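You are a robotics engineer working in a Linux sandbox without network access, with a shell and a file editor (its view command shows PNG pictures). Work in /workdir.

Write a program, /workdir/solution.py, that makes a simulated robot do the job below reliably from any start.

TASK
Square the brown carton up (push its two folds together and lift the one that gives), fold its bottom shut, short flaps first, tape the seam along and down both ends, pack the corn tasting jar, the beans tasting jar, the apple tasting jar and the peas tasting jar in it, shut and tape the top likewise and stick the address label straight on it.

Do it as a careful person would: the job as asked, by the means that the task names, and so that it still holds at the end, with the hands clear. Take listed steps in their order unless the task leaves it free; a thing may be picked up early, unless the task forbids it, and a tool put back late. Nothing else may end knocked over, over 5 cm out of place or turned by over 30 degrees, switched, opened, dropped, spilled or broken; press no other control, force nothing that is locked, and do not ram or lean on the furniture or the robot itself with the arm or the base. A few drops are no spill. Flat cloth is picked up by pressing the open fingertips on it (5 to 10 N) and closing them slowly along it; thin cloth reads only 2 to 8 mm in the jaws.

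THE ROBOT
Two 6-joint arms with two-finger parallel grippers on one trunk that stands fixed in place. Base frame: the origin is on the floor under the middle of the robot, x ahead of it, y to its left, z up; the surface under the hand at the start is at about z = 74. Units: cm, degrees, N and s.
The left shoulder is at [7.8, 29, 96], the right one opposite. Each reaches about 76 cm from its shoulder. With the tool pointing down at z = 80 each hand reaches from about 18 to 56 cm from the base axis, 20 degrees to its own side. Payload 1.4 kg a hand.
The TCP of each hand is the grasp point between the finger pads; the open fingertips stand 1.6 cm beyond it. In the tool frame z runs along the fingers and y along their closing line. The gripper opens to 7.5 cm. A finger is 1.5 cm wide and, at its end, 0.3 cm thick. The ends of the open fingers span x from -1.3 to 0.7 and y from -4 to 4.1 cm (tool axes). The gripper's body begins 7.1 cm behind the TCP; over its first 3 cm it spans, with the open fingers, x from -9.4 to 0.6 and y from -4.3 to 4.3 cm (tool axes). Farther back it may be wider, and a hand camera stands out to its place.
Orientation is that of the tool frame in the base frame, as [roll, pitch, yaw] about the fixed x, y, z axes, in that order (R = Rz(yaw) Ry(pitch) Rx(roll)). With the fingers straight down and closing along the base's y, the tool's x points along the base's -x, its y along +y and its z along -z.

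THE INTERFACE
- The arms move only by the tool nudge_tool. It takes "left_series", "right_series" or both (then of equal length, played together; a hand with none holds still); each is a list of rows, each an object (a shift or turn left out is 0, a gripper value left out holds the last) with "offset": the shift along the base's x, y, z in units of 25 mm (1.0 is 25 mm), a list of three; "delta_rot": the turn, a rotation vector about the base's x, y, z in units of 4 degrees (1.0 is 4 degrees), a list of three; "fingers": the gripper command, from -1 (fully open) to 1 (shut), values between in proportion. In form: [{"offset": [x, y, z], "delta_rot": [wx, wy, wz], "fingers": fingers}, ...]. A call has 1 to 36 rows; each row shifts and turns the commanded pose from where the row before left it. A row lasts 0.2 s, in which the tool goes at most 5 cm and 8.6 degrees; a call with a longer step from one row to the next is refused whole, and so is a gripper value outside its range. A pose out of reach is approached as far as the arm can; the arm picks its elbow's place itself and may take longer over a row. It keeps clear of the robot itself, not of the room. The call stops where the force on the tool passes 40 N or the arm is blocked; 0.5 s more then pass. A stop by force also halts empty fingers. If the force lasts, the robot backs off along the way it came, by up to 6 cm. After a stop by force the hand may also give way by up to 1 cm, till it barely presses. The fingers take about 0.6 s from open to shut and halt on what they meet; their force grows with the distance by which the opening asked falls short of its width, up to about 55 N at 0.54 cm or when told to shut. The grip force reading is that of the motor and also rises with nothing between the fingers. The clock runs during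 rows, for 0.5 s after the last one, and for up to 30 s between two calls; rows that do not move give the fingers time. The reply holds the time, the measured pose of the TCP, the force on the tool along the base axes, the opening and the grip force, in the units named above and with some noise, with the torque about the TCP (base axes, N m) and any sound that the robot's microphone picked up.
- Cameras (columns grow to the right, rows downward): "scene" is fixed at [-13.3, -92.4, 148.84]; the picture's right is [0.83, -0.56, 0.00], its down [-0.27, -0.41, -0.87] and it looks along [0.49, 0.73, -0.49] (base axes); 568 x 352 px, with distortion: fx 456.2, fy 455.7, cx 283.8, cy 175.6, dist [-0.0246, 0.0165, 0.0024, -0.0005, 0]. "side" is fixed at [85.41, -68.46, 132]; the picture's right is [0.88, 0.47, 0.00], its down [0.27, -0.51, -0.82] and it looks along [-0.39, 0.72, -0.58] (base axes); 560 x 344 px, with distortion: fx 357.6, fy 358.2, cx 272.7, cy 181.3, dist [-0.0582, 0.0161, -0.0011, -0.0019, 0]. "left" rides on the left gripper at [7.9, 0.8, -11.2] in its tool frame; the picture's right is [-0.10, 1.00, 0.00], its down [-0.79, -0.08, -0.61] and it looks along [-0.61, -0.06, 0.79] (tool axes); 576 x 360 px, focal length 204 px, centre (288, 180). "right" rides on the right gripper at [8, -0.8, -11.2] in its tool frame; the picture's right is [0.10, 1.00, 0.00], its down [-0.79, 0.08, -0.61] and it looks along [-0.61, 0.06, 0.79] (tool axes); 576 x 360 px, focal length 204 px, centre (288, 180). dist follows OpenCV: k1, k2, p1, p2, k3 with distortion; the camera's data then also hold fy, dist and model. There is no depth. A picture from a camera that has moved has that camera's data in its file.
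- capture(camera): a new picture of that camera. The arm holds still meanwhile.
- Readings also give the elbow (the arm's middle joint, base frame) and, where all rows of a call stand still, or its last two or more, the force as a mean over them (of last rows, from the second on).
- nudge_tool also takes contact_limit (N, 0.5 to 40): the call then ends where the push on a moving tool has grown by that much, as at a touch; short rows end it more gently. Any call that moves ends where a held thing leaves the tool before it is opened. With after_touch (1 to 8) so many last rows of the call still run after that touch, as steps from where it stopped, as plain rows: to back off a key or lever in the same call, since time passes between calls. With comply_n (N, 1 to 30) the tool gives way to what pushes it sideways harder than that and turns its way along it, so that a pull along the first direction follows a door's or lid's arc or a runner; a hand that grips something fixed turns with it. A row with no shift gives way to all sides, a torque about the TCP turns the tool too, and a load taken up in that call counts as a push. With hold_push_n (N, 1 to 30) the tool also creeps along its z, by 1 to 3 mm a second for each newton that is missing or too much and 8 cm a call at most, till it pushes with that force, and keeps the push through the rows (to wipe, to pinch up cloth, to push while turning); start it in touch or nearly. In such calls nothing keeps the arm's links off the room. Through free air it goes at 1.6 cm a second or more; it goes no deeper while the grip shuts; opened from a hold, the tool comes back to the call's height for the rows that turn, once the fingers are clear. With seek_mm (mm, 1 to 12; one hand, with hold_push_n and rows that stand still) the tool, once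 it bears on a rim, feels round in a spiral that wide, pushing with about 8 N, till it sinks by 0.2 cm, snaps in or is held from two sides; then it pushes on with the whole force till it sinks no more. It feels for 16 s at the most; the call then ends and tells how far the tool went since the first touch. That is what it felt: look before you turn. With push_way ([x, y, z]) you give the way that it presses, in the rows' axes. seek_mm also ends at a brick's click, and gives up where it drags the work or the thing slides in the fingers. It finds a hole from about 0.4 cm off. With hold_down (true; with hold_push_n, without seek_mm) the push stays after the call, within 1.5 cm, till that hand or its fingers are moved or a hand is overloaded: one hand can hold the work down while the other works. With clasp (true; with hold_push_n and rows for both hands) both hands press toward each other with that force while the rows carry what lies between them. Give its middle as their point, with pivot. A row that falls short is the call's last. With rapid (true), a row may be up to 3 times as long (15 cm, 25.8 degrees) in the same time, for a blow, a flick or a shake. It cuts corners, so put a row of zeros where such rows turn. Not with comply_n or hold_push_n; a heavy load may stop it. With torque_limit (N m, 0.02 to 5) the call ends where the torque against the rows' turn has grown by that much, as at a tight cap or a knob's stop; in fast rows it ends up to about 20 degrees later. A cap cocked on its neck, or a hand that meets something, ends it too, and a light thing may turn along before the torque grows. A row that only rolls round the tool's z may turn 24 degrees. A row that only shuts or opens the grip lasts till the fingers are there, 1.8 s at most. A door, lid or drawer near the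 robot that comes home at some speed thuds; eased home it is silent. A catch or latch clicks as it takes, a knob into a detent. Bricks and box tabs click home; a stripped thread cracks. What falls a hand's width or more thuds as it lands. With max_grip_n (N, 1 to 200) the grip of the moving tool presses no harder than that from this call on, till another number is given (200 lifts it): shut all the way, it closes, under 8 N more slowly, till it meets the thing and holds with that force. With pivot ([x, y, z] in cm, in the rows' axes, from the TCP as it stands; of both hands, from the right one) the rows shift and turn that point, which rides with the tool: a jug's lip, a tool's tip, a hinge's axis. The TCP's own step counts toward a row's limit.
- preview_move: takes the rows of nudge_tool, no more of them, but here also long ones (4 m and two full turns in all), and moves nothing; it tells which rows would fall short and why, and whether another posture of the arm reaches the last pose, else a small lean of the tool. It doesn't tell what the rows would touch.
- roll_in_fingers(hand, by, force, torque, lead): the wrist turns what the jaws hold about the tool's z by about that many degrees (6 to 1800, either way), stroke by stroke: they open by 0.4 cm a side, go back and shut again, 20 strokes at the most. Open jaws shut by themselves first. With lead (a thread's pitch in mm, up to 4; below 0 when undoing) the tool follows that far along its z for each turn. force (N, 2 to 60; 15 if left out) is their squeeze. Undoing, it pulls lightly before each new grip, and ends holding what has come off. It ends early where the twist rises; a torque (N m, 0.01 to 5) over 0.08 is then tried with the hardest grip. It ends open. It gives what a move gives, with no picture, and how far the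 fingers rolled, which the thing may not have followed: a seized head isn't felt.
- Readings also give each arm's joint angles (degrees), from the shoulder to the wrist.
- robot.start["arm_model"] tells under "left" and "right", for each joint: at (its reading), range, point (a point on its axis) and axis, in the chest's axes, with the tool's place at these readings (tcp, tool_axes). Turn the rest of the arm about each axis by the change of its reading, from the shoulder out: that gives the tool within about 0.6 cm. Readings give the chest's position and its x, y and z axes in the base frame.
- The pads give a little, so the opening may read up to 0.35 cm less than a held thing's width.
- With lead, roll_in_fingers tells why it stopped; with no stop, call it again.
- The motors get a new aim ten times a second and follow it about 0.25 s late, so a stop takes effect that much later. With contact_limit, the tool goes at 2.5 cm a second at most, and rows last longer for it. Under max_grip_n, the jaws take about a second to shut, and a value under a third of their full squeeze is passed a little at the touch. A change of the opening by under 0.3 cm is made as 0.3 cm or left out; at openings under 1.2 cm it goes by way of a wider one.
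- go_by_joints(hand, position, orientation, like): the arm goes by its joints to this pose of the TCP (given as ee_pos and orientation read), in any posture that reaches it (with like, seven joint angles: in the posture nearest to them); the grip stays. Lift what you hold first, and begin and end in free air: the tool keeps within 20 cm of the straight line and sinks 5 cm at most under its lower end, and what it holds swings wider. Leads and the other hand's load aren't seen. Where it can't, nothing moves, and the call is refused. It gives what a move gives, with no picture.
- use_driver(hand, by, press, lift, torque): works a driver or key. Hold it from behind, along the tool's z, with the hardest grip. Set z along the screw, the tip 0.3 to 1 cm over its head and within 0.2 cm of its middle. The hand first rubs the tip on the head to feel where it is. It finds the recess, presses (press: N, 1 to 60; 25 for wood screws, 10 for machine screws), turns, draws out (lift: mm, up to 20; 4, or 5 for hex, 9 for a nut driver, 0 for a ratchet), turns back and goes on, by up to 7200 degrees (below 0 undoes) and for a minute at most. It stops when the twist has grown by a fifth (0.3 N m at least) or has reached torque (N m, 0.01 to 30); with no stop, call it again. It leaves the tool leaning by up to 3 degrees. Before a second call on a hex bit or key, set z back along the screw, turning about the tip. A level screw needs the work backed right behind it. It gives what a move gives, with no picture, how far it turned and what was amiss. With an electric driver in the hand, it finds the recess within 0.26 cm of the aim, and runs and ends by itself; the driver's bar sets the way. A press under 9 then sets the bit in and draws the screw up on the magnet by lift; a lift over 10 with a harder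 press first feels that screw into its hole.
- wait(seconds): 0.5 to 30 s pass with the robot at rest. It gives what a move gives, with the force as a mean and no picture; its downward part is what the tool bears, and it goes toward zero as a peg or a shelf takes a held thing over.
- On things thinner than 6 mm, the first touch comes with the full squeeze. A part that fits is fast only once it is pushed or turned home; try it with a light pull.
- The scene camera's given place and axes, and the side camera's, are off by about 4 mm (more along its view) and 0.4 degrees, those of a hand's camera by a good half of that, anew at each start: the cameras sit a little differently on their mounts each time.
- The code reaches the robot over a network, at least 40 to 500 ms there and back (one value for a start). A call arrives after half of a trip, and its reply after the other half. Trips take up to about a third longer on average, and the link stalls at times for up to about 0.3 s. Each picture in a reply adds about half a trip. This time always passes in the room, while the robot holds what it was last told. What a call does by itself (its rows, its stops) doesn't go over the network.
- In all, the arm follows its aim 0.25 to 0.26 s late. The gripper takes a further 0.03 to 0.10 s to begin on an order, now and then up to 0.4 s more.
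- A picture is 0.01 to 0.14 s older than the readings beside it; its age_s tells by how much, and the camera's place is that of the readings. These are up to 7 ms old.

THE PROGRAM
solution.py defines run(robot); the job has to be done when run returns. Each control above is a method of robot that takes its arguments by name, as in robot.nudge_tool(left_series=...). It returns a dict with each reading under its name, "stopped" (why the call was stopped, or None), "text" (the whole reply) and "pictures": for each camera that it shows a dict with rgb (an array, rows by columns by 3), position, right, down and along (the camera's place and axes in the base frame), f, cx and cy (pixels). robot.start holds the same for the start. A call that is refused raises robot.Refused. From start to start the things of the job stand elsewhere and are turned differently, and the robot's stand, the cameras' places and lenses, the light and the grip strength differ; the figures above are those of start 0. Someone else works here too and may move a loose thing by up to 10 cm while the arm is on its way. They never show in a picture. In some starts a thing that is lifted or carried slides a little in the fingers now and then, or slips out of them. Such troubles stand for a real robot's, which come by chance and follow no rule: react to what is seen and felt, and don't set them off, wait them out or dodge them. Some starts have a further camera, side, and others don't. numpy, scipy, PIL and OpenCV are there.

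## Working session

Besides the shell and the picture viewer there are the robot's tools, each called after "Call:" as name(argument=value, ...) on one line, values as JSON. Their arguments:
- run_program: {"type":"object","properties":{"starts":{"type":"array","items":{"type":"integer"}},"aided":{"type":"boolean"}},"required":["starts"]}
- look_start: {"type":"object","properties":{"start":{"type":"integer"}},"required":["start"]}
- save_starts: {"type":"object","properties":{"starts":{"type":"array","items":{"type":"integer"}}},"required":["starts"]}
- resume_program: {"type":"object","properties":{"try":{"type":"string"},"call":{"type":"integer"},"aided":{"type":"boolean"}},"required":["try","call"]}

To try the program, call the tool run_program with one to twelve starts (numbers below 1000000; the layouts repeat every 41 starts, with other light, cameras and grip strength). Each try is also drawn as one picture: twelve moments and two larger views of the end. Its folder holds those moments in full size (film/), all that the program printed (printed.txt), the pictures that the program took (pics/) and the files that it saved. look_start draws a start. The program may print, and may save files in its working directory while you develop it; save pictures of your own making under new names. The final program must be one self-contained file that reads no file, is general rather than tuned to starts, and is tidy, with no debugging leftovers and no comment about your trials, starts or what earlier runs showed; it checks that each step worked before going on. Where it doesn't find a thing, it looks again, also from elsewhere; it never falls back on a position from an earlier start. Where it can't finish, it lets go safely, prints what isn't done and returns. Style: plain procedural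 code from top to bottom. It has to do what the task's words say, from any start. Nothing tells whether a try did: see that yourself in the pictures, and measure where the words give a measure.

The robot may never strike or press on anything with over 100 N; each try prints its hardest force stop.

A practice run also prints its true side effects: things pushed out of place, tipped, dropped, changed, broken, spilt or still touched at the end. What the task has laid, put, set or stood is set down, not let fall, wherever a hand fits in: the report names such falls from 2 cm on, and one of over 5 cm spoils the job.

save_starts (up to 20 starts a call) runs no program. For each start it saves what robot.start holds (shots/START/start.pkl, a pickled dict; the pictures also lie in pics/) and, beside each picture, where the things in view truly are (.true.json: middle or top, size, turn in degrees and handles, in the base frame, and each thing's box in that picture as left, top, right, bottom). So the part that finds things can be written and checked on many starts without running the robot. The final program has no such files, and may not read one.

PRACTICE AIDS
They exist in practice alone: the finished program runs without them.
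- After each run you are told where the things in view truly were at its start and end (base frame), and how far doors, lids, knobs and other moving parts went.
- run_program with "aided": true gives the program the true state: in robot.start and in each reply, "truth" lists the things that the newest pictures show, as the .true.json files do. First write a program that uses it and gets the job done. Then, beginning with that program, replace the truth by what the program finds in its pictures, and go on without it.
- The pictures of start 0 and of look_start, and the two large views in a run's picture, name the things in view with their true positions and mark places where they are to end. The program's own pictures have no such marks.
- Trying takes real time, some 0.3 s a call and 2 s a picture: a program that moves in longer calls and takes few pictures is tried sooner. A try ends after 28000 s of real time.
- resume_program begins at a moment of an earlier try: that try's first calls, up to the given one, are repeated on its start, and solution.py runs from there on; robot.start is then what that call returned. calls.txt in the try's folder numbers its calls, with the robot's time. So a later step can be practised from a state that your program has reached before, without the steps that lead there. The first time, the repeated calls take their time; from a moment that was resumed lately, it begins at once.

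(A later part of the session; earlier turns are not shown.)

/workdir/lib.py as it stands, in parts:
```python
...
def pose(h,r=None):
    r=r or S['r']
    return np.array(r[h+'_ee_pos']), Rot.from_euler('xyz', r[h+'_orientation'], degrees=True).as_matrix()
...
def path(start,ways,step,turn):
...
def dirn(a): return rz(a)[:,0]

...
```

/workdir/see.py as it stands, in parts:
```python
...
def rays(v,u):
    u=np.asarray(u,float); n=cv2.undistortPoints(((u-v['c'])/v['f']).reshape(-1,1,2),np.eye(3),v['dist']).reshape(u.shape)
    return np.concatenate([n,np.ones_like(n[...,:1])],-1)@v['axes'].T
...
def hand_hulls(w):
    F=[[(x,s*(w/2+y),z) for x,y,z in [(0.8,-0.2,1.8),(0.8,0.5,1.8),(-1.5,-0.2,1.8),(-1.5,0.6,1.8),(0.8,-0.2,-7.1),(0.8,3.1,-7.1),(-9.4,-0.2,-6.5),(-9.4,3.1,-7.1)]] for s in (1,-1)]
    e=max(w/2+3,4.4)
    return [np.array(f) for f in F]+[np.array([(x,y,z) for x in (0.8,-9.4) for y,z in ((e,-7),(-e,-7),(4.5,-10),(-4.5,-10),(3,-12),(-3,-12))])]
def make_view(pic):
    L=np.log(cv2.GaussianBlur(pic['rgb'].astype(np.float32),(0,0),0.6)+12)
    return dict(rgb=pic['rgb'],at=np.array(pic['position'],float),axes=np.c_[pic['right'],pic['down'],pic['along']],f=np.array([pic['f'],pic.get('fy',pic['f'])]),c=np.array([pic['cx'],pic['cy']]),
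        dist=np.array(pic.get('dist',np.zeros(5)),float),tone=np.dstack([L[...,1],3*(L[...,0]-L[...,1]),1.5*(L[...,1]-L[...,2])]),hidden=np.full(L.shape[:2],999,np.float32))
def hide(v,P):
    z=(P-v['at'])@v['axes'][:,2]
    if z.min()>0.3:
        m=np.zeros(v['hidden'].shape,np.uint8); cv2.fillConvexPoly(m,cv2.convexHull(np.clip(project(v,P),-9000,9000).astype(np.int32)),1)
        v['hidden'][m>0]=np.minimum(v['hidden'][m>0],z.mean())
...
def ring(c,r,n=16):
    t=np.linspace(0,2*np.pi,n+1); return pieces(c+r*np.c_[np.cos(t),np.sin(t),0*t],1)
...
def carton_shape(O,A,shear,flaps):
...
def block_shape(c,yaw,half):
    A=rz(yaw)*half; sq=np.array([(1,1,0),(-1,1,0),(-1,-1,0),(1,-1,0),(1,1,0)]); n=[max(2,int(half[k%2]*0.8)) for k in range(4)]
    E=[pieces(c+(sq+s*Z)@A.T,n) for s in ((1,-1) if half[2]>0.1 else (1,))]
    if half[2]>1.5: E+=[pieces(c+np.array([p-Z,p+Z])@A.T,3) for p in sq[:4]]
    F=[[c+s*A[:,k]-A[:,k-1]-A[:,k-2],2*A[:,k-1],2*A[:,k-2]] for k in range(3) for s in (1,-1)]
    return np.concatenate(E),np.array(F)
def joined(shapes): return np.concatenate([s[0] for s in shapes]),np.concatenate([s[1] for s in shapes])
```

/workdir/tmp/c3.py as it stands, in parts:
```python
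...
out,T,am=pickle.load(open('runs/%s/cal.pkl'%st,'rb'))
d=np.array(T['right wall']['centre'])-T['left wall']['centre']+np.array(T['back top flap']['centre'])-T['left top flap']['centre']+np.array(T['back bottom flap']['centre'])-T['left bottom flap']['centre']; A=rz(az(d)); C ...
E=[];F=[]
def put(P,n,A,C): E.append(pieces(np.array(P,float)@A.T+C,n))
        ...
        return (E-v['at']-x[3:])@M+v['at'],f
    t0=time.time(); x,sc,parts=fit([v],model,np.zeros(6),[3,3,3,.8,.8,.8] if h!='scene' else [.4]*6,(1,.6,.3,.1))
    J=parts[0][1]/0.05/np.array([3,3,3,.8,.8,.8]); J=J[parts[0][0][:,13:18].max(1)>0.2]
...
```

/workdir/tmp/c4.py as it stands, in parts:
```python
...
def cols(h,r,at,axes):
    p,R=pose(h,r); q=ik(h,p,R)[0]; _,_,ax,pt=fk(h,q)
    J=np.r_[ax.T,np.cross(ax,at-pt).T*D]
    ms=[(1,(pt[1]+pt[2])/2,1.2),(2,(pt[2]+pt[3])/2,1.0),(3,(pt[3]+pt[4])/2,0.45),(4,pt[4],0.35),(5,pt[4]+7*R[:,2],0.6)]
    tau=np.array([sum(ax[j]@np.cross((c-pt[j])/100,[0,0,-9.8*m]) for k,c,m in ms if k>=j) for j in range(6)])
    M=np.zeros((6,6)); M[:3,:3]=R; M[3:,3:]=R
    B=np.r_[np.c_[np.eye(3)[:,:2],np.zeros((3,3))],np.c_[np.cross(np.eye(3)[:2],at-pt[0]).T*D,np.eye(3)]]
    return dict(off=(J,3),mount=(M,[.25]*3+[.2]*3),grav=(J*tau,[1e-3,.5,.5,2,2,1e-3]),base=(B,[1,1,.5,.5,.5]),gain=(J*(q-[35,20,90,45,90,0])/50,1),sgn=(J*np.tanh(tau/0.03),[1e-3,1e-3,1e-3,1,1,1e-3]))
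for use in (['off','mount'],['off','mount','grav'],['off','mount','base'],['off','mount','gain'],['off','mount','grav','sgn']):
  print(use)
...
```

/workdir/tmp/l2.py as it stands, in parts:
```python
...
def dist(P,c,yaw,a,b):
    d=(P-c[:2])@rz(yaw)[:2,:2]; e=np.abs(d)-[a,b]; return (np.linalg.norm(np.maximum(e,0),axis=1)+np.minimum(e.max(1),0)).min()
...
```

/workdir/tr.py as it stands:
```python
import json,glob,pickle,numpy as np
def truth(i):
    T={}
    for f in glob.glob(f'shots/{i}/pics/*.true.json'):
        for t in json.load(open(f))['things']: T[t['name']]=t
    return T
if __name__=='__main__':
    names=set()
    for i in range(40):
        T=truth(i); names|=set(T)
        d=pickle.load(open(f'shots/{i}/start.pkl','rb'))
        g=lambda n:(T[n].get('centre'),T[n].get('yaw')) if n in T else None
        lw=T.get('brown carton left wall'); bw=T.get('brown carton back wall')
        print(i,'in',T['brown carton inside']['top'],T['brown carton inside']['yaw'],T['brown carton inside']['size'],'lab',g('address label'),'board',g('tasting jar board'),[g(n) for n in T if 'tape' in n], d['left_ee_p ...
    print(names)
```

View /workdir/tmp/m.png

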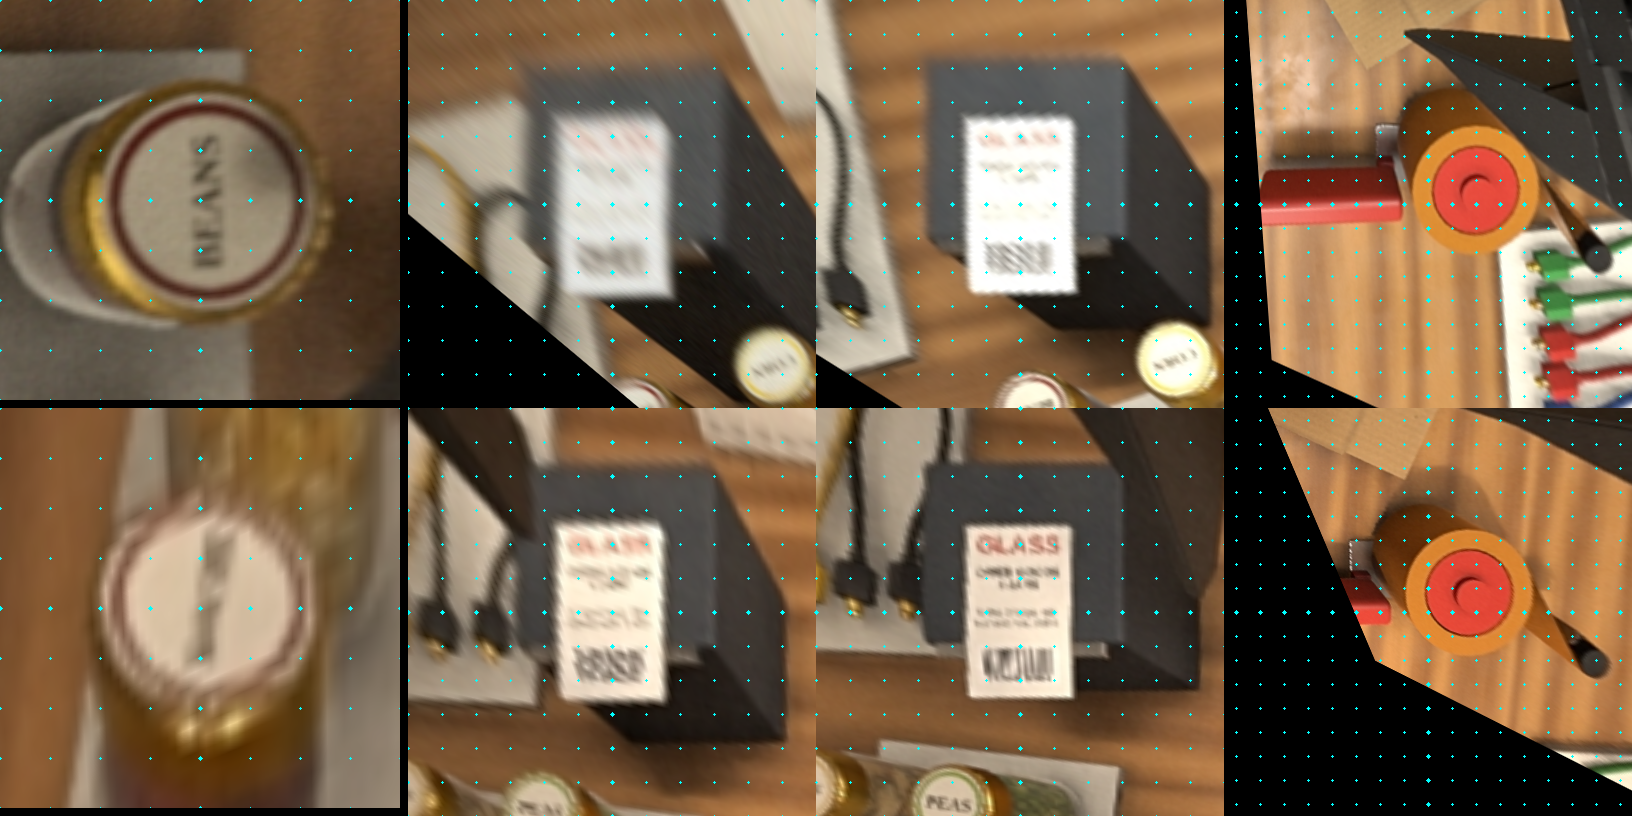

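```bash
cd /workdir; python - <<'EOF'
s=open('tmp/c3.py').read()
a=s.index('E=[];F=[]'); b=s.index('res=[]')
s=s[:a]+'''A=np.c_[A[:,0],Z,-A[:,1]]
P=[carton_shape(C+6.75*A[:,0]+0.585*Z,A,2,np.zeros(8))]
b=T['tasting jar board']; P.append(block_shape(np.array(b['centre']),b['yaw'],np.array(b['size'])/2))
b=T['address label']; P.append(block_shape(np.array(b['centre']),b['yaw'],[3,5,0.01])); P.append(block_shape(np.array([*b['centre'][:2],77.6])+3.55*dirn(b['yaw']+90),b['yaw'],[6,5.5,3.6]))
for n,t in T.items():
    if n.endswith('jar'):
        c=np.array([*t['centre'][:2],81]); P.append((ring(c,2.15),np.array([[c-2.6*dirn(a)-0.2*Z,5.2*dirn(a),-6*Z] for a in (0,60,120)])))
E,F=joined(P); '''+s[b:]
s=s.replace('(1,.6,.3,.1)','(1,.6,.3,.1,.1)')
open('tmp/c3.py','w').write(s)
s=open('tmp/c4.py').read()
s=s.replace("(['off','mount'],['off','mount','grav'],['off','mount','base'],['off','mount','gain'],['off','mount','grav','sgn'])","(['off','mount'],['off','mount','base'],['off','mount','shift'],['off','mount','shift','grav'],['off','mount','shift','gain'],['off','mount','shift','sgn'],['off','mount','tl'])").replace("return dict(","return dict(tl=(M,[1]*3+[.6]*3),shift=(B[:,2:],.6),")
open('tmp/c4.py','w').write(s)
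EOF
for s in 9 13 3; do python tmp/c3.py 066_start$s >/dev/null; done; python tmp/c4.py | cut -c1-150
```

```text
['off', 'mount']
3 l 18 chi 20.0 [0.44 0.28 0.35 0.16 0.32 0.22] | [-0.14  0.9  -0.23  1.77  1.68 -2.02] []
3 r 16 chi 19.3 [0.12 0.53 0.24 0.43 0.26 0.23] | [-0.09 -0.79  2.17 -3.3  -0.95 -0.27] []
9 l 18 chi 14.2 [0.3  0.74 0.23 0.54 0.26 0.39] | [ 0.17 -0.06  1.62 -3.53 -1.45  1.12] []
9 r 14 chi 13.0 [0.44 0.56 0.27 0.39 0.33 0.25] | [ 0.15  0.82 -0.91  1.2   1.81  2.23] []
13 l 16 chi 6.4 [0.33 0.74 0.16 0.43 0.27 0.15] | [-0.01  0.09  0.3  -0.08  0.82 -1.22] []
13 r 15 chi 17.6 [0.39 0.68 0.24 0.36 0.36 0.24] | [-0.57  1.54 -0.91  0.84  0.13  0.27] []
['off', 'mount', 'base']
3 l 18 chi 11.4 [0.26 0.27 0.27 0.23 0.26 0.21] | [ 0.46  0.46  0.08  1.96  1.61 -1.26] [ 0.38 -0.49  0.66 -0.04 -0.3 ]
3 r 16 chi 9.4 [0.14 0.32 0.32 0.15 0.29 0.09] | [-0.4   0.35 -0.65 -1.76 -1.19 -0.56] [-0.26 -0.34 -0.89 -0.13 -0.4 ]
9 l 18 chi 7.1 [0.29 0.58 0.18 0.19 0.17 0.36] | [-0.35  0.39  0.93 -3.9  -1.9   0.9 ] [ 0.47 -0.46 -0.86  0.38  0.28]
9 r 14 chi 7.0 [0.35 0.43 0.26 0.28 0.19 0.18] | [ 0.52 -0.07  0.27  0.85  1.61  2.57] [-0.24  0.09  0.58 -0.02 -0.  ]
13 l 16 chi 5.6 [0.27 0.97 0.19 0.47 0.22 0.15] | [ 0.22  0.17  0.45 -0.12  0.74 -0.97] [ 0.   -0.57  0.06  0.07 -0.21]
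13 r 15 chi 11.3 [0.42 0.23 0.29 0.15 0.37 0.32] | [ 0.06  1.38 -0.64  0.89 -0.3   1.05] [-0.43 -1.04  0.22 -0.37 -0.21]
['off', 'mount', 'shift']
3 l 18 chi 14.4 [0.33 0.51 0.36 0.22 0.22 0.23] | [ 0.39  0.52 -0.07  2.14  1.85 -1.56] [ 0.61 -0.07 -0.32]
3 r 16 chi 9.9 [0.21 0.43 0.28 0.29 0.24 0.18] | [-0.45  0.05 -0.47 -1.76 -1.   -0.64] [-0.78 -0.1  -0.4 ]
9 l 18 chi 11.3 [0.34 0.47 0.18 0.17 0.25 0.27] | [-0.39  0.65  0.74 -3.75 -1.66  0.66] [-0.82  0.37  0.3 ]
9 r 14 chi 6.7 [0.43 0.32 0.27 0.27 0.25 0.2 ] | [0.52 0.18 0.22 0.86 1.7  2.55] [ 0.57 -0.04 -0.03]
13 l 16 chi 6.4 [0.35 0.72 0.19 0.39 0.28 0.12] | [ 0.16 -0.15  0.36  0.05  0.83 -1.05] [ 0.16  0.05 -0.15]
13 r 15 chi 14.0 [0.56 0.69 0.29 0.38 0.36 0.28] | [-0.03  1.34 -1.01  1.02  0.02  0.8 ] [ 0.28 -0.42 -0.09]
['off', 'mount', 'shift', 'grav']
3 l 18 chi 13.3 [0.2  0.41 0.34 0.22 0.23 0.22] | [ 0.26 -1.25  1.03  2.43  1.7  -1.69] [ 0.71 -0.33 -0.65  0.    0.09 -0.14  0.49  1.46 -0.  ]
3 r 16 chi 9.9 [0.25 0.43 0.3  0.29 0.23 0.18] | [-0.49 -0.09 -0.54 -1.89 -1.01 -0.67] [-0.78 -0.09 -0.36  0.    0.02  0.04  0.17 -0.19 -0.  ]
9 l 18 chi 9.6 [0.34 0.41 0.2  0.14 0.28 0.31] | [-0.45  0.1   0.68 -3.72 -1.65  0.59] [-0.89  0.33  0.32  0.    0.03  0.01  0.54  1.1   0.  ]
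9 r 14 chi 4.7 [0.42 0.31 0.28 0.27 0.3  0.19] | [ 0.32 -0.6   0.56  1.33  1.65  2.33] [ 0.6   0.07 -0.03  0.    0.06 -0.12  0.85  1.14 -0.  ]
13 l 16 chi 6.1 [0.32 0.92 0.15 0.5  0.19 0.15] | [ 0.05 -1.03  1.    0.15  0.9  -1.18] [ 0.09 -0.09 -0.26  0.    0.07 -0.14  0.79  0.43 -0.  ]
13 r 15 chi 8.6 [0.34 0.58 0.32 0.34 0.23 0.24] | [-0.05  1.15 -1.64  0.4   0.16  0.79] [ 0.19 -0.4   0.53  0.    0.04  0.22  0.98  0.64  0.  ]
['off', 'mount', 'shift', 'gain']
3 l 18 chi 11.6 [0.19 0.56 0.22 0.25 0.24 0.26] | [ 0.27 -0.71  0.85  2.25  1.66 -1.66] [ 0.79 -0.41 -0.61 -0.02 -0.03 -0.57 -0.54 -0.49 -0.1 ]
3 r 16 chi 9.4 [0.24 0.4  0.29 0.25 0.25 0.18] | [-0.47  0.22 -0.84 -1.56 -0.99 -0.62] [-0.86 -0.13 -0.52 -0.17  0.11  0.08 -0.06  0.12 -0.05]
9 l 18 chi 10.7 [0.35 0.43 0.2  0.16 0.27 0.33] | [-0.47 -0.17  1.14 -3.4  -1.63  0.68] [-0.7   0.23  0.15  0.31  0.33 -0.02 -0.21 -0.21  0.03]
9 r 14 chi 4.6 [0.37 0.29 0.16 0.22 0.26 0.17] | [ 0.29  0.32 -0.92  2.14  1.65  2.41] [ 0.4  -0.06 -0.28 -0.43 -0.13 -0.27 -0.71 -0.27  0.07]
13 l 16 chi 5.7 [0.3  0.81 0.18 0.43 0.21 0.17] | [ 0.08 -0.8   0.49  0.57  0.93 -1.13] [ 0.19 -0.14 -0.44  0.15  0.42 -0.08 -0.37 -0.    0.09]
13 r 15 chi 9.8 [0.42 0.69 0.3  0.22 0.34 0.2 ] | [-0.15  1.74 -2.09  2.32  0.15  0.68] [ 0.02 -0.42 -0.08 -0.2  -0.49 -0.62 -1.35 -0.12 -0.01]
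['off', 'mount', 'shift', 'sgn']
3 l 18 chi 14.0 [0.28 0.5  0.36 0.23 0.2  0.22] | [ 0.35  0.44  0.08  1.87  1.82 -1.59] [ 0.59 -0.08 -0.23  0.    0.    0.    0.21  0.11  0.  ]
3 r 16 chi 11.2 [0.2  0.56 0.33 0.28 0.22 0.16] | [-0.45  0.14 -0.58 -1.75 -0.99 -0.62] [-0.81 -0.11 -0.29  0.    0.   -0.    0.13  0.07 -0.  ]
9 l 18 chi 10.9 [0.29 0.51 0.18 0.17 0.24 0.28] | [-0.41  0.64  0.85 -3.46 -1.66  0.64] [-0.84  0.37  0.41  0.    0.    0.   -0.38  0.08  0.  ]
9 r 14 chi 4.9 [0.33 0.42 0.28 0.25 0.29 0.18] | [ 0.44  0.21 -0.14  1.14  1.65  2.47] [ 0.49 -0.05  0.06  0.    0.   -0.    0.13  0.12  0.  ]
13 l 16 chi 5.1 [0.4  0.75 0.19 0.4  0.29 0.11] | [ 0.18 -0.12  0.28  0.    0.97 -1.06] [ 0.09  0.05 -0.31  0.   -0.    0.    0.08 -0.21 -0.  ]
13 r 15 chi 10.2 [0.46 0.54 0.3  0.3  0.27 0.24] | [-0.08  1.54 -0.62  0.38  0.2   0.77] [ 0.14 -0.37  0.45  0.    0.   -0.    0.33  0.04  0.  ]
['off', 'mount', 'tl']
3 l 18 chi 19.7 [0.45 0.27 0.34 0.17 0.32 0.22] | [-0.15  0.89 -0.22  1.77  1.68 -1.81] [ 0.05  0.08  0.29  0.15 -0.18  0.02]
3 r 16 chi 20.2 [0.1  0.57 0.25 0.4  0.28 0.21] | [-0.09 -0.71  2.23 -3.43 -0.92 -0.29] [-0.03 -0.16  0.08  0.02 -0.19 -0.5 ]
9 l 18 chi 13.0 [0.28 0.68 0.23 0.6  0.25 0.38] | [ 0.16  0.09  1.51 -3.54 -1.46  0.98] [ 0.01 -0.18 -0.16  0.32  0.1  -0.65]
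9 r 14 chi 12.6 [0.42 0.57 0.25 0.41 0.33 0.24] | [ 0.17  0.81 -0.89  1.18  1.82  1.96] [-0.03 -0.39  0.42 -0.33 -0.34 -0.  ]
13 l 16 chi 6.4 [0.34 0.79 0.15 0.44 0.27 0.16] | [-0.04  0.1   0.3  -0.1   0.78 -1.08] [-0.5   0.17  0.2   0.26 -0.11  0.03]
13 r 15 chi 17.4 [0.4  0.73 0.26 0.38 0.37 0.25] | [-0.56  1.65 -0.84  0.69  0.13  0.26] [ 0.04 -0.15  0.05  0.32 -0.07 -0.47]
```

```bash
cd /workdir; cat > tmp/c6.py <<'EOF'
import sys; sys.path.insert(0,'/workdir')
from lib import *; from see import *
import itertools,os
exec(open('tmp/c4.py').read().split('for use in')[0].split('from lib import *')[1])
def load(st):
    out,T,am=pickle.load(open('runs/066_start%d/cal.pkl'%st,'rb')); V=[]; sift=cv2.SIFT_create(900,contrastThreshold=0.015)
    for e in out[1:]:
        v=make_view(e[1]); v['hand']=h=e[0]; v['r']=e[2]
        if h!='scene':
            p,R=pose(h,e[2])
            for P in hand_hulls(7.5): hide(v,p+P@R.T)
        kp,d=sift.detectAndCompute(cv2.cvtColor(v['rgb'],cv2.COLOR_RGB2GRAY),cv2.erode((v['hidden']>900).astype(np.uint8),np.ones((9,9))))
        v['u']=np.array([k.pt for k in kp])-0.25; v['desc']=np.sqrt(d/d.sum(1,keepdims=True)); v['rays']=rays(v,v['u']); v['rays']/=np.linalg.norm(v['rays'],axis=1,keepdims=True); V.append(v)
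    M=[]
    for i,j in itertools.combinations(range(len(V)),2):
        a,b=V[i],V[j]; dist=2-2*a['desc']@b['desc'].T; k=dist.argmin(1); two=np.partition(dist,1,axis=1)[:,:2]
        ok=(two[:,0]<0.55*two[:,1])&(dist.argmin(0)[k]==np.arange(len(k)))
        M+=[(i,j,*a['u'][m],*b['u'][k[m]]) for m in np.flatnonzero(ok)]
    for v in V:
        for k in ('tone','hidden','desc','rgb'): del v[k]
    return V,np.array(M)
def solve(V,M,use,dc=0):
    Cs=[cols(v['hand'],v['r'],v['at'],v['axes']) if v['r'] else None for v in V]
    sg=np.concatenate([np.broadcast_to(Cs[0][u][1],Cs[0][u][0].shape[1]) for u in use]); n=len(sg); sg=np.r_[sg,sg,[.4]*6]
    A=np.zeros((len(V),6,2*n+6))
    for a,v,c in zip(A,V,Cs):
        if c: k=n*(v['hand']=='right'); a[:,k:k+n]=np.hstack([c[u][0] for u in use])
        else: a[:,-6:]=np.eye(6)
    if FREE: A=np.concatenate([A,np.eye(6*len(V)).reshape(len(V),6,-1)],2); sg=np.r_[sg,np.tile([.3]*3+[.15]*3,len(V))]
    I,Jx=M[:,0].astype(int),M[:,1].astype(int); ra=np.zeros((len(M),3)); rb=ra.copy()
    for k,v in enumerate(V):
        if (I==k).any(): ra[I==k]=rays(v,M[I==k,2:4]+dc)
        if (Jx==k).any(): rb[Jx==k]=rays(v,M[Jx==k,4:6]+dc)
    ra/=np.linalg.norm(ra,axis=1,keepdims=True); rb/=np.linalg.norm(rb,axis=1,keepdims=True); at=np.array([v['at'] for v in V]); th=np.zeros(len(sg))
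    for tol in (3,3,2,1.5,1,.7,.5,.35,.25,.2,.15,.15,.15,.15):
        x=A@th; a=Rot.from_rotvec(x[I,:3]*D).apply(ra); b=Rot.from_rotvec(x[Jx,:3]*D).apply(rb); t=(at+x[:,3:])[Jx]-(at+x[:,3:])[I]
        ga,gb,gt=np.cross(a,np.cross(b,t)),np.cross(b,np.cross(t,a)),np.cross(a,b); nrm=np.sqrt(dot(ga,ga)+dot(gb,gb))+1e-9
        r=dot(t,gt)/nrm/D; gt=gt/nrm[:,None]/D-r[:,None]*t/dot(t,t)[:,None]
        G=np.einsum('ni,nij->nj',np.c_[ga/nrm[:,None],-gt],A[I])+np.einsum('ni,nij->nj',np.c_[gb/nrm[:,None],gt],A[Jx])
        w=1/(1+(r/tol/1.5)**2)**2/(2*tol)**2
        H=(G.T*w)@G+np.diag(sg**-2.); th-=np.linalg.solve(H,G.T@(w*r)+th/sg**2)
    return th,r,A,n,np.linalg.inv(H)
FREE=0
if __name__=='__main__':
  for st in (3,9,13):
    f='tmp/m_%d.pkl'%st
    if not os.path.exists(f): pickle.dump(load(st),open(f,'wb'))
    V,M=pickle.load(open(f,'rb')); res=pickle.load(open('tmp/cal_066_start%d.pkl'%st,'rb'))[1:]
    print(st,len(M),'cross',((M[:,0]<18)&(M[:,1]>=18)).sum(),'scene',(M[:,1]==36).sum())
    for use,dc,FREE in ((['off','mount'],0.5,0),(['off','mount','shift'],0,0),(['off','mount','shift'],0.5,0),(['off','mount','base'],.5,0),(['off','mount','shift','grav'],.5,0),(['off','mount','shift','gain'],.5,0),(['off','mount','shift','sgn'],.5,0),(['off','mount','shift'],.5,1)):
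        th,r,A,n,_=solve(V,M,use,dc); d=np.array([a@th-e[1] for a,e in zip(A,res) if e[2]>0.3])
        print(' ',use[2:],dc,FREE,'in %d med %.3f'%((abs(r)<.15).sum(),np.median(abs(r[abs(r)<.6]))),np.median(d,0),np.median(abs(d-np.median(d,0)),0)*1.48); print('     ',th[:6],th[12:n],th[n:n+6],th[n+12:2*n])
EOF
time python tmp/c6.py | cut -c1-200
```

```text
3 11686 cross 4967 scene 237
  [] 0.5 0 in 5086 med 0.096 [-0.1   0.76  1.47  0.28  0.76  0.08] [0.28 0.45 0.37 0.44 0.44 0.22]
      [-1.11  0.98 -0.07  2.07  1.49 -1.3 ] [] [ 1.27  0.66 -0.22 -2.17 -0.99 -0.49] []
  ['shift'] 0 0 in 5151 med 0.094 [-0.13  0.72  0.85  0.06  0.28  0.13] [0.23 0.4  0.35 0.25 0.28 0.15]
      [-0.41  0.79 -0.37  2.41  1.51 -1.25] [ 0.16 -0.14 -0.37] [ 0.58  0.99 -0.09 -2.54 -0.98 -0.52] [-0.6  -0.22  0.28]
  ['shift'] 0.5 0 in 5163 med 0.093 [-0.16  0.72  0.75  0.07  0.25  0.13] [0.25 0.39 0.35 0.24 0.31 0.17]
      [-0.38  0.73 -0.41  2.48  1.51 -1.31] [ 0.2  -0.16 -0.4 ] [ 0.55  0.92 -0.14 -2.43 -0.99 -0.48] [-0.58 -0.23  0.25]
  ['base'] 0.5 0 in 5250 med 0.092 [0.08 0.59 0.7  0.04 0.21 0.02] [0.27 0.3  0.33 0.24 0.28 0.21]
      [-0.35  0.52 -0.27  2.4   1.48 -1.26] [ 0.48 -0.11  0.23 -0.18 -0.27] [ 0.53  0.5   0.05 -2.49 -0.96 -0.44] [ 0.07  0.15 -0.53 -0.13  0.11]
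  ['shift', 'grav'] 0.5 0 in 5354 med 0.086 [-0.04  0.84  0.83  0.03  0.18 -0.04] [0.23 0.43 0.31 0.3  0.42 0.2 ]
      [-0.48 -0.01 -0.11  2.27  1.48 -1.3 ] [ 0.14 -0.29 -0.2   0.    0.04  0.05  0.44  1.55 -0.  ] [ 0.59 -0.14  0.32 -2.16 -1.   -0.51] [-0.47 -0.07  0.06  0.    0.08 -0.05  0.49  0.86 -0.  ]
  ['shift', 'gain'] 0.5 0 in 5346 med 0.085 [-0.07  0.92  0.95  0.04  0.27  0.09] [0.27 0.48 0.34 0.35 0.43 0.23]
      [-0.62  0.19  0.29  2.48  1.43 -1.26] [ 0.11 -0.39 -0.18 -0.05  0.02 -0.22 -0.26 -0.43 -0.05] [ 0.71  0.21  0.06 -1.73 -0.98 -0.4 ] [-0.44 -0.04 -0.01 -0.02  0.2  -0.27 -0.46 -0.2  -0.11]
  ['shift', 'sgn'] 0.5 0 in 5377 med 0.085 [-0.11  0.9   0.94  0.    0.35 -0.11] [0.24 0.36 0.29 0.29 0.42 0.2 ]
      [-0.51  0.8  -0.05  1.95  1.46 -1.18] [ 0.1  -0.12 -0.37  0.    0.   -0.    0.22  0.12 -0.  ] [ 0.78  1.12 -0.2  -2.53 -1.04 -0.43] [-0.55 -0.24  0.25  0.    0.   -0.    0.17  0.13  0.  ]
  ['shift'] 0.5 1 in 6077 med 0.054 [-0.09  0.61  0.7   0.09  0.1  -0.05] [0.24 0.37 0.28 0.26 0.37 0.18]
      [-0.34  0.54  0.01  2.27  1.65 -1.41] [ 0.18 -0.24 -0.19] [ 0.48  0.14  0.46 -2.44 -0.97 -0.43] [-0.44 -0.13  0.03]
9 9151 cross 3297 scene 211
  [] 0.5 0 in 3336 med 0.109 [-0.27  0.33 -1.45 -0.17 -0.64  0.04] [0.49 0.41 0.26 0.58 0.35 0.26]
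      [ 0.86  0.59  0.42 -3.34 -2.02  0.69] [] [-1.23  0.34  0.43  0.94  1.6   2.5 ] []
  ['shift'] 0 0 in 3495 med 0.102 [-0.3   0.28 -0.87 -0.06 -0.3   0.02] [0.56 0.32 0.21 0.4  0.29 0.26]
      [ 0.48  0.65  0.23 -3.33 -2.04  0.86] [-0.18  0.41 -0.01] [-0.33  0.55  0.39  0.75  1.52  2.65] [ 0.37 -0.18  0.08]
  ['shift'] 0.5 0 in 3463 med 0.104 [-0.35  0.31 -0.96 -0.05 -0.33 -0.01] [0.52 0.36 0.21 0.41 0.3  0.26]
      [ 0.5   0.63  0.3  -3.38 -2.03  0.84] [-0.15  0.4   0.01] [-0.35  0.53  0.4   0.77  1.52  2.68] [ 0.38 -0.18  0.07]
  ['base'] 0.5 0 in 3495 med 0.100 [-0.36  0.28 -1.   -0.05 -0.33 -0.03] [0.39 0.3  0.21 0.44 0.28 0.22]
      [ 0.51  0.37  0.39 -3.41 -2.06  0.81] [ 0.16  0.06 -0.19  0.33 -0.06] [-0.44  0.05  0.65  0.69  1.48  2.65] [-0.39  0.25  0.4  -0.09  0.15]
  ['shift', 'grav'] 0.5 0 in 3644 med 0.091 [-0.1   0.47 -0.91  0.13 -0.38 -0.15] [0.41 0.33 0.19 0.32 0.3  0.36]
      [ 0.39  0.35  0.59 -3.45 -2.04  0.79] [-0.17  0.31  0.25  0.    0.03 -0.01  0.46  1.64  0.  ] [-0.5   0.34  0.44  1.06  1.56  2.48] [ 0.29 -0.04  0.16  0.    0.03 -0.08  0.9   1.55  0.  ]
  ['shift', 'gain'] 0.5 0 in 3642 med 0.090 [-0.14  0.55 -0.82  0.11 -0.33  0.09] [0.37 0.35 0.21 0.28 0.28 0.33]
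      [ 0.42  0.53  0.74 -3.42 -2.06  0.8 ] [-0.17  0.26  0.36 -0.24 -0.37 -0.5  -0.41 -0.45  0.03] [-0.37  0.54 -0.77  2.38  1.53  2.54] [ 0.33 -0.04 -0.07 -0.22 -0.07 -0.27 -0.8  -0.45 -0.03]
  ['shift', 'sgn'] 0.5 0 in 3520 med 0.100 [-0.33  0.31 -0.9  -0.02 -0.34 -0.07] [0.48 0.36 0.2  0.4  0.24 0.28]
      [ 0.41  0.64  0.53 -3.23 -2.08  0.87] [-0.15  0.36  0.13  0.    0.    0.   -0.34  0.11 -0.  ] [-0.39  0.76  0.05  0.85  1.62  2.57] [ 0.29 -0.17  0.03  0.    0.    0.    0.12  0.02  0.  ]
  ['shift'] 0.5 1 in 4178 med 0.061 [-0.34  0.15 -0.72  0.12 -0.41 -0.23] [0.37 0.34 0.22 0.36 0.28 0.19]
      [ 0.31  0.53  0.54 -3.61 -1.85  0.71] [-0.33  0.3   0.05] [-0.36  0.79  0.18  0.63  1.75  2.42] [ 0.33 -0.16  0.15]
13 8054 cross 3297 scene 173
  [] 0.5 0 in 2800 med 0.113 [ 0.39  0.97 -0.27 -0.17 -0.12  0.05] [0.45 0.61 0.23 0.41 0.33 0.31]
      [ 0.57  1.24 -0.37  0.4   0.82 -0.9 ] [] [-0.36  1.26 -0.01  0.54 -0.27  0.85] []
  ['shift'] 0 0 in 2842 med 0.111 [ 0.39  0.91  0.28 -0.    0.14 -0.12] [0.49 0.59 0.21 0.41 0.47 0.27]
      [ 0.08  1.32 -0.12  0.01  0.78 -0.83] [-0.19  0.22  0.03] [ 0.38  1.35 -0.12  0.58 -0.27  0.88] [ 0.46 -0.07 -0.11]
  ['shift'] 0.5 0 in 2832 med 0.112 [ 0.38  0.96  0.28 -0.02  0.18 -0.15] [0.44 0.59 0.23 0.39 0.44 0.31]
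      [ 0.03  1.32 -0.2   0.08  0.79 -0.86] [-0.19  0.24 -0.01] [ 0.42  1.33 -0.11  0.59 -0.27  0.92] [ 0.52 -0.04 -0.12]
  ['base'] 0.5 0 in 2915 med 0.108 [ 0.19  0.73  0.31 -0.09  0.17 -0.21] [0.41 0.47 0.22 0.33 0.38 0.27]
      [-0.04  0.77  0.01 -0.04  0.77 -0.92] [ 0.21  0.49 -0.13  0.11  0.1 ] [ 0.38  1.47  0.07  0.4  -0.3   0.99] [-0.26 -0.48  0.38 -0.06 -0.24]
  ['shift', 'grav'] 0.5 0 in 3050 med 0.094 [ 0.57  0.7   0.26 -0.07  0.1  -0.24] [0.32 0.69 0.21 0.44 0.29 0.38]
      [ 0.04  0.85 -0.25  0.1   0.85 -0.89] [-0.26  0.13  0.21  0.    0.03  0.03  0.58  1.64  0.  ] [ 0.39 -0.46  1.69  0.26 -0.2   0.97] [ 0.63  0.12 -0.13  0.    0.09 -0.15  0.93  1.41  0.  ]
  ['shift', 'gain'] 0.5 0 in 3024 med 0.098 [ 0.48  0.68  0.28 -0.14  0.01 -0.15] [0.39 0.63 0.22 0.35 0.27 0.33]
      [ 0.1   0.71  0.75 -0.11  0.79 -0.86] [-0.2  -0.04  0.32 -0.1  -0.41 -0.62 -0.46 -0.44  0.03] [ 0.41 -0.46  1.24  1.19 -0.2   0.94] [ 0.72  0.28 -0.26  0.06  0.16 -0.62 -0.94 -0.57  0.05]
  ['shift', 'sgn'] 0.5 0 in 3095 med 0.096 [ 0.3   0.94  0.3  -0.02  0.15 -0.45] [0.38 0.57 0.23 0.41 0.36 0.24]
      [ 0.06  1.1   0.24 -0.42  0.72 -0.82] [-0.15  0.21 -0.14  0.    0.    0.    0.18  0.12  0.  ] [ 0.39  1.22  0.56 -0.09 -0.11  0.92] [ 0.46 -0.06  0.19  0.    0.    0.    0.27  0.16  0.  ]
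  ['shift'] 0.5 1 in 3533 med 0.059 [ 0.36  0.65  0.34 -0.04  0.07 -0.19] [0.39 0.49 0.21 0.33 0.3  0.33]
      [ 0.03  1.09  0.17 -0.02  0.8  -0.79] [-0.05  0.09  0.22] [ 0.24  0.99 -0.05  0.55 -0.07  0.72] [ 0.28 -0.02 -0.17]
real	0m11.917s
user	0m19.694s
sys	0m1.276s
```

```bash
cd /workdir; cat > tmp/c7.py <<'EOF'
exec(open('/workdir/tmp/c6.py').read().split("if __name__")[0])
old=cols
def cols(h,r,at,axes):
    c=old(h,r,at,axes); J=c['off'][0]; p,R=pose(h,r); q=ik(h,p,R)[0]
    c['dir']=(J*np.sign(r['dq']),.3); c['g7']=(J[:,5:]*R[2,1]*(1 if h=='right' else -1),.3)
    c['grav']=(c['grav'][0],[1e-3,.06,.1,2,2,1e-3])
    return c
for st in (3,9,13):
    V,M=pickle.load(open('tmp/m_%d.pkl'%st,'rb')); last={}
    for v in V[:-1]:
        h=v['hand']; q=np.delete(v['r'][h+'_joint angles'],2); v['r']['dq']=q-last.get(h,q); last[h]=q
    for use in (['off','mount','shift','grav','sgn'],['off','mount','shift','grav','sgn','dir','g7']):
        th,r,A,n,_=solve(V,M,use,0.5); print(st,'in %d med %.3f'%((abs(r)<.15).sum(),np.median(abs(r[abs(r)<.6]))))
        for k in (0,n): print('   ',th[k+16:k+20],th[k+24:k+26],th[k+27:k+n])
    for dc,fs in ((0,1),(.5,1),(1,1),(.5,.995),(.5,1.005)):
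        W=[dict(v,f=v['f']*(fs if v['r'] else 1)) for v in V]; r=solve(W,M,use,dc)[1]; print(dc,fs,(abs(r)<.1).sum(),end='; ')
    print()
print(V[0]['axes'].tolist(),V[0]['at'].tolist(),V[0]['r']['left_orientation'])
EOF
time python tmp/c7.py | cut -c1-250
```

```text
3 in 5475 med 0.081
    [0.03 0.03 0.44 1.13] [0.22 0.06] []
    [0.06 0.   0.24 0.45] [0.14 0.12] []
3 in 5815 med 0.067
    [0.03 0.09 0.43 1.58] [ 0.22 -0.04] [-0.1  -0.04 -0.01  0.03 -0.07  0.02 -0.06]
    [0.06 0.09 0.29 0.77] [0.16 0.09] [-0.11 -0.03 -0.   -0.02 -0.02 -0.03  0.03]
0 1 4827; 0.5 1 4827; 1 1 4803; 0.5 0.995 4786; 0.5 1.005 4812; 
9 in 3674 med 0.090
    [ 0.02 -0.01  0.46  1.3 ] [-0.35  0.05] []
    [ 0.04 -0.02  0.58  1.85] [ 0.1  -0.05] []
9 in 3916 med 0.079
    [0.01 0.03 0.49 1.23] [-0.37 -0.04] [-0.1  -0.   -0.01 -0.01 -0.07  0.03 -0.01]
    [0.03 0.   0.45 1.53] [ 0.09 -0.04] [-0.11 -0.04 -0.02 -0.03 -0.05 -0.06 -0.05]
0 1 3163; 0.5 1 3168; 1 1 3155; 0.5 0.995 3078; 0.5 1.005 3174; 
13 in 3201 med 0.088
    [0.02 0.03 0.39 2.18] [ 0.17 -0.08] []
    [ 0.06 -0.04  0.18  0.14] [0.23 0.15] []
13 in 3322 med 0.080
    [ 0.04 -0.    0.44  1.94] [ 0.17 -0.03] [-0.03 -0.11 -0.06  0.02 -0.05 -0.07  0.14]
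    [ 0.05 -0.04  0.43 -0.3 ] [0.18 0.18] [-0.08  0.   -0.01  0.02 -0.08 -0.07 -0.06]
0 1 2653; 0.5 1 2643; 1 1 2640; 0.5 0.995 2620; 0.5 1.005 2665; 
[[0.8463, -0.2629, 0.4633], [0.1008, -0.775, -0.6239], [0.5231, 0.5747, -0.6294]] [22.87, 13.76, 101.95] [148.9, 6.9, 99.1]
real	0m5.833s
user	0m10.806s
sys	0m0.626s
```

```bash
cd /workdir; for r in 015 025 028 030 032; do echo "## $r"; grep -v NOTE runs/${r}_start13/printed.txt | sed -E 's/^[lr] p\[[^]]*\] //; s/ c \[[^]]*\]//; s/ +/ /g' | cut -c1-190 | tail -9; done; cat tmp/l2.py | head -30
```

```text
## 015
F[-1. 14. 3.] r p[ 34. -29.4 77.6] F[ 2. -12. -1.] a10 bbf=0 btf=0 bw=177 fbf=0 ftf=0 lbf=0 ltf=0 lw=2 | C ([35.0, -6.0, 74.6], -93.0, 2) in ([31.0, -5.5, 81.5], -93.0)
F[ 2. 6. -0.] r p[ 34.3 -28.6 81.8] F[-0. -8. 1.] a30 bbf=0 btf=0 bw=177 fbf=0 ftf=0 lbf=0 ltf=0 lw=2 | C ([35.0, -5.7, 75.8], -92.0, 10) in ([31.1, -4.4, 82.6], -92.0)
F[-1. 4. -1.] r p[ 34.5 -23.5 86.9] F[-0. -3. 0.] a60 bbf=0 btf=0 bw=124 fbf=0 ftf=0 lbf=0 ltf=0 lw=55 rtf=0 | C ([35.0, -5.8, 74.2], -93.0, 0) in ([31.0, -5.6, 81.2], -93.0)
F[-1. 5. 4.] r p[ 34.7 -16.1 89.3] F[-0. -2. 5.] a90 bbf=0 btf=0 bw=89 ftf=0 lbf=0 ltf=0 lw=90 rtf=0 rw=90 | C ([34.9, -5.9, 74.3], -93.0, 1) in ([31.0, -5.8, 81.2], -93.0)
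F[1. 3. 2.] r p[ 34.7 -11.3 88.5] F[ 0. -1. 5.] a110 bbf=0 btf=0 bw=67 ftf=0 lbf=0 ltf=2 lw=112 rtf=0 rw=112 | C ([34.9, -6.1, 74.4], -93.0, 1) in ([31.0, -6.1, 81.3], -93.0)
F[ 2. 3. -2.] r p[34.7 -8.2 86.3] F[ -1. -11. 19.] a130 bbf=0 btf=0 bw=45 lbf=0 ltf=3 lw=135 rbf=0 rtf=0 rw=135 | C ([34.4, -7.3, 74.9], -94.0, 4) in ([30.4, -7.5, 81.8], -94.0)
released bw=99 fbf=0 ftf=0 lbf=0 ltf=1 lw=80 rbf=0 rtf=0 rw=80 | C ([34.7, -6.6, 74.2], -93.0, 0) in ([30.7, -6.4, 81.1], -93.0)
later bw=99 fbf=0 ftf=0 lbf=0 ltf=1 lw=80 rbf=0 rtf=0 rw=80 | C ([34.7, -6.6, 74.2], -93.0, 0) in ([30.7, -6.4, 81.1], -93.0)
later bw=99 fbf=0 ftf=0 lbf=0 ltf=1 lw=80 rbf=0 rtf=0 rw=80 | C ([34.7, -6.6, 74.2], -93.0, 0) in ([30.7, -6.4, 81.1], -93.0)
## 025
around O [34.6 -7.7 81. ] a [-0.05 -1. -0. ] sh 80 B: l0 r0 f0 b0 T: l1 r0 b0
pinch right t 60.1 p [28.03 -8.93 90.07] err [ 0.54 -0.39 1.05] [-0.89 -2.95 -1.02] F [-0.7 0.7 2.3] w 0.35 18.6
pinched O [35.4 -7.9 81.3] a [-0.06 -1. -0. ] sh 78 B: l0 r0 f0 b-24 T: l1 r0 b0
F[ 0. -1. 1.]a40 O [35. -7.2 83.3] a [-0.06 -1. -0. ] sh 75 B: l0 r0 f0 b-27 T: r0 b0
F[ 0. -1. 1.]a20 O [35.9 -7.1 84.5] a [-0.08 -1. -0. ] sh 73 B: l0 r0 f0 b-37 T: r0 b0
F[-2. -1. -3.]a0 O [31. -5.8 87.3] a [-0.07 -1. -0. ] sh 69 B: l0 r0 f0 b-16 T: r0 b0
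yawed O [41.4 -9.4 86.7] a [-0.98 -0.18 0. ] sh 80 B: l0 r0 f0 b-13 T: r0 b0
down right t 70.6 p [ 40.48 -15.15 96.15] err [0. 0. 0.] [0. 0. 0.] F [-0.8 -0.1 -0.8] w 0.3 16.9
down O [41.4 -9.4 86.7] a [-0.99 -0.17 -0. ] sh 79 B: l0 r0 f0 b-13 T: r0 b0
## 028
at O [30.7 -5.6 85.4] a [-0.04 -1. -0. ] sh 64 B: l0 r0 f0 b-12 T: l0 r0
F[ 0. 2. -0.] r p[ 30.3 -15.2 95.5] F[ 0. -3. 0.] t20 O [28.6 -5.6 85.4] a [ 0.47 -0.88 0. ] sh 62 B: l2 r2 f0 b-12 T: l0 r0
F[0. 0. 1.] r p[ 30.5 -12.8 94. ] F[ 0. -0. 1.] t55 O [31.4 -5.5 85.4] a [ 0.91 -0.42 0. ] sh 44 B: l2 r3 f-1 b-12 T: l0 f-1
F[1. 2. 1.] r p[ 30.4 -11.2 91.3] F[-2. -1. 3.] t90 O [31.7 -5.7 85.4] a [ 0.96 -0.28 0. ] sh 33 B: l2 r2 f-1 b-10 T: f-1 b0
rel90 O [31.4 -7.2 86.1] a [ 0.85 -0.53 0. ] sh 60 B: l1 r1 f-1 b-12 T: r0 f-1
F[-0. 1. 1.] r p[ 31.1 -10.6 91. ] F[-4. -4. 16.] t110 O [32.2 -5. 85.4] a [ 0.98 -0.22 0. ] sh 33 B: l1 r2 f-2 b-7 T: f-11 b3
F[0. 0. 2.] r p[ 31.1 -10.4 90.4] F[-4. -5. 20.] t125 O [32.3 -4.8 85.3] a [ 0.98 -0.22 -0. ] sh 31 B: l1 r2 f-2 b-7 T: l0 b4
rel O [31.5 -6.6 86.2] a [ 0.9 -0.43 0.06] sh 54 B: l1 r1 f0 b-12 T: r-1 f-1
later O [31.5 -6.6 86.2] a [ 0.9 -0.43 0.06] sh 54 B: l1 r1 f0 b-12 T: r-1 f-1
## 030
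F[ 1. -0. 1.] t25 O [ 37.8 -12.2 85.4] a [ 0.39 -0.92 -0. ] sh 66 B: l0 r24 f0 b-12 T: r0 b1
F[-1. -0. 4.] t50 O [ 37.9 -12.1 85.4] a [ 0.38 -0.92 -0. ] sh 67 B: l0 r49 f0 b-23 T: r0 b1
rel O [ 38.2 -12.1 85.4] a [ 0.33 -0.94 0. ] sh 70 B: l0 r22 f0 b-18 T: r0 f1
now O [ 38.2 -12.1 85.4] a [ 0.33 -0.94 0. ] sh 70 B: l0 r22 f0 b-18 T: r0 f1
pinched O [ 38. -12.6 85.4] a [ 0.32 -0.95 0. ] sh 70 B: l-1 r22 f0 b-18 T: l0 f1
F[1. 1. 2.] t25 O [ 38. -12.8 85.5] a [ 0.31 -0.95 -0.01] sh 70 B: l22 r22 f-6 b-18 T: l0 f1
F[1. 1. 4.] t50 O [ 38. -12.9 85.9] a [ 0.24 -0.97 -0.02] sh 75 B: l46 r22 f-12 b-18 T: l0 f3
rel O [ 35.9 -13.4 85.4] a [ 0.12 -0.99 0. ] sh 82 B: l24 r22 f-2 b-18 T: l0 f2
later O [ 35.9 -13.4 85.4] a [ 0.12 -0.99 0. ] sh 82 B: l24 r22 f-2 b-18 T: l0 f2
## 032
now O [ 35.9 -13.4 85.4] a [ 0.12 -0.99 0. ] sh 82 B: l24 r22 f-2 b-18 T: l0 f2
at O [ 35.9 -13.4 85.4] a [ 0.12 -0.99 0. ] sh 82 B: l24 r22 f-2 b-18 T: l0 r0
[-0.9 3.2 2.3] [ 1.1 -1.8 2.3] t45 O [ 36. -13.3 85.4] a [ 0.12 -0.99 0. ] sh 82 B: l40 r39 f-3 b-18 T: l0 r0
[-1.3 3.1 6. ] [-0.5 -2.4 3.5] t70 O [ 36.3 -13.6 85.4] a [ 0.11 -0.99 0. ] sh 85 B: l63 r67 f-4 b-18 T: l0 r0
[0.4 0.4 3.4] [-0.2 -0.3 3.7] t95 O [ 36.4 -13.7 85.4] a [ 0.1 -0.99 0. ] sh 87 B: l90 r93 f-1 b-18 T: l0 r0
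[ 0.5 -0.6 3. ] [0.2 0.9 2.4] t115 O [ 36.4 -13.7 85.4] a [ 0.1 -0.99 0. ] sh 87 B: l107 r111 f-1 b-18 T: l0 r0
[-0.2 -2.5 2. ] [-0.3 0.3 2.8] t135 O [ 36.4 -13.7 85.4] a [ 0.1 -0.99 -0. ] sh 87 B: l126 r128 f-1 b-18 T: l0 r0
rel O [ 36.3 -13.7 85.4] a [ 0.1 -0.99 -0. ] sh 87 B: l69 r70 f-1 b-18 T: l0 r0
away O [ 36.3 -13.7 85.4] a [ 0.1 -0.99 -0. ] sh 87 B: l69 r70 f-1 b-18 T: l0 r0
import sys; sys.path.insert(0,'/workdir')

from lib import *
from tr import truth
def rect(c,yaw,a,b):
    u=dirn(yaw)[:2]; v=dirn(yaw+90)[:2]; t=np.linspace(-1,1,15)
    return np.array([c[:2]+u*a*i+v*b*j for i in t for j in t if abs(i)==1 or abs(j)==1])
def dist(P,c,yaw,a,b):
    d=(P-c[:2])@rz(yaw)[:2,:2]; e=np.abs(d)-[a,b]; return (np.linalg.norm(np.maximum(e,0),axis=1)+np.minimum(e.max(1),0)).min()
for s in range(40):
    T=truth(s); b=T.get('tasting jar board'); l=T.get('address label'); g=T.get('red tape gun'); i=T.get('brown carton inside')
    fy=i['yaw']; C=np.array(i['top'])+4*dirn(fy+90)+6.75*dirn(fy)
    ob=[]
    if b: ob.append((np.array(b['centre']),b['yaw'],9,8.5))
    if l: ob.append((np.array(l['centre'])+5*dirn(l['yaw']+90),l['yaw'],6,9))
    best=None
    for a in range(30,-20,-1):
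        c=np.array([6,-30,0])+41*dirn(a); P=rect(c,a-26,9.9,7.1)
        if min(dist(P,*o) for o in ob)>3: best=(a,c[:2].round().astype(int).tolist(),g and round(dist(P,np.array(g['centre']),g['yaw'],15.4,6.3))); break
    f=lambda t:t and '%d,%d,%d'%(*t['centre'][:2],t['yaw'])
    print(s,'B',f(b),'L',f(l),'G',f(g),'F %d,%d,%d'%(*C[:2],fy),'W',best)
```

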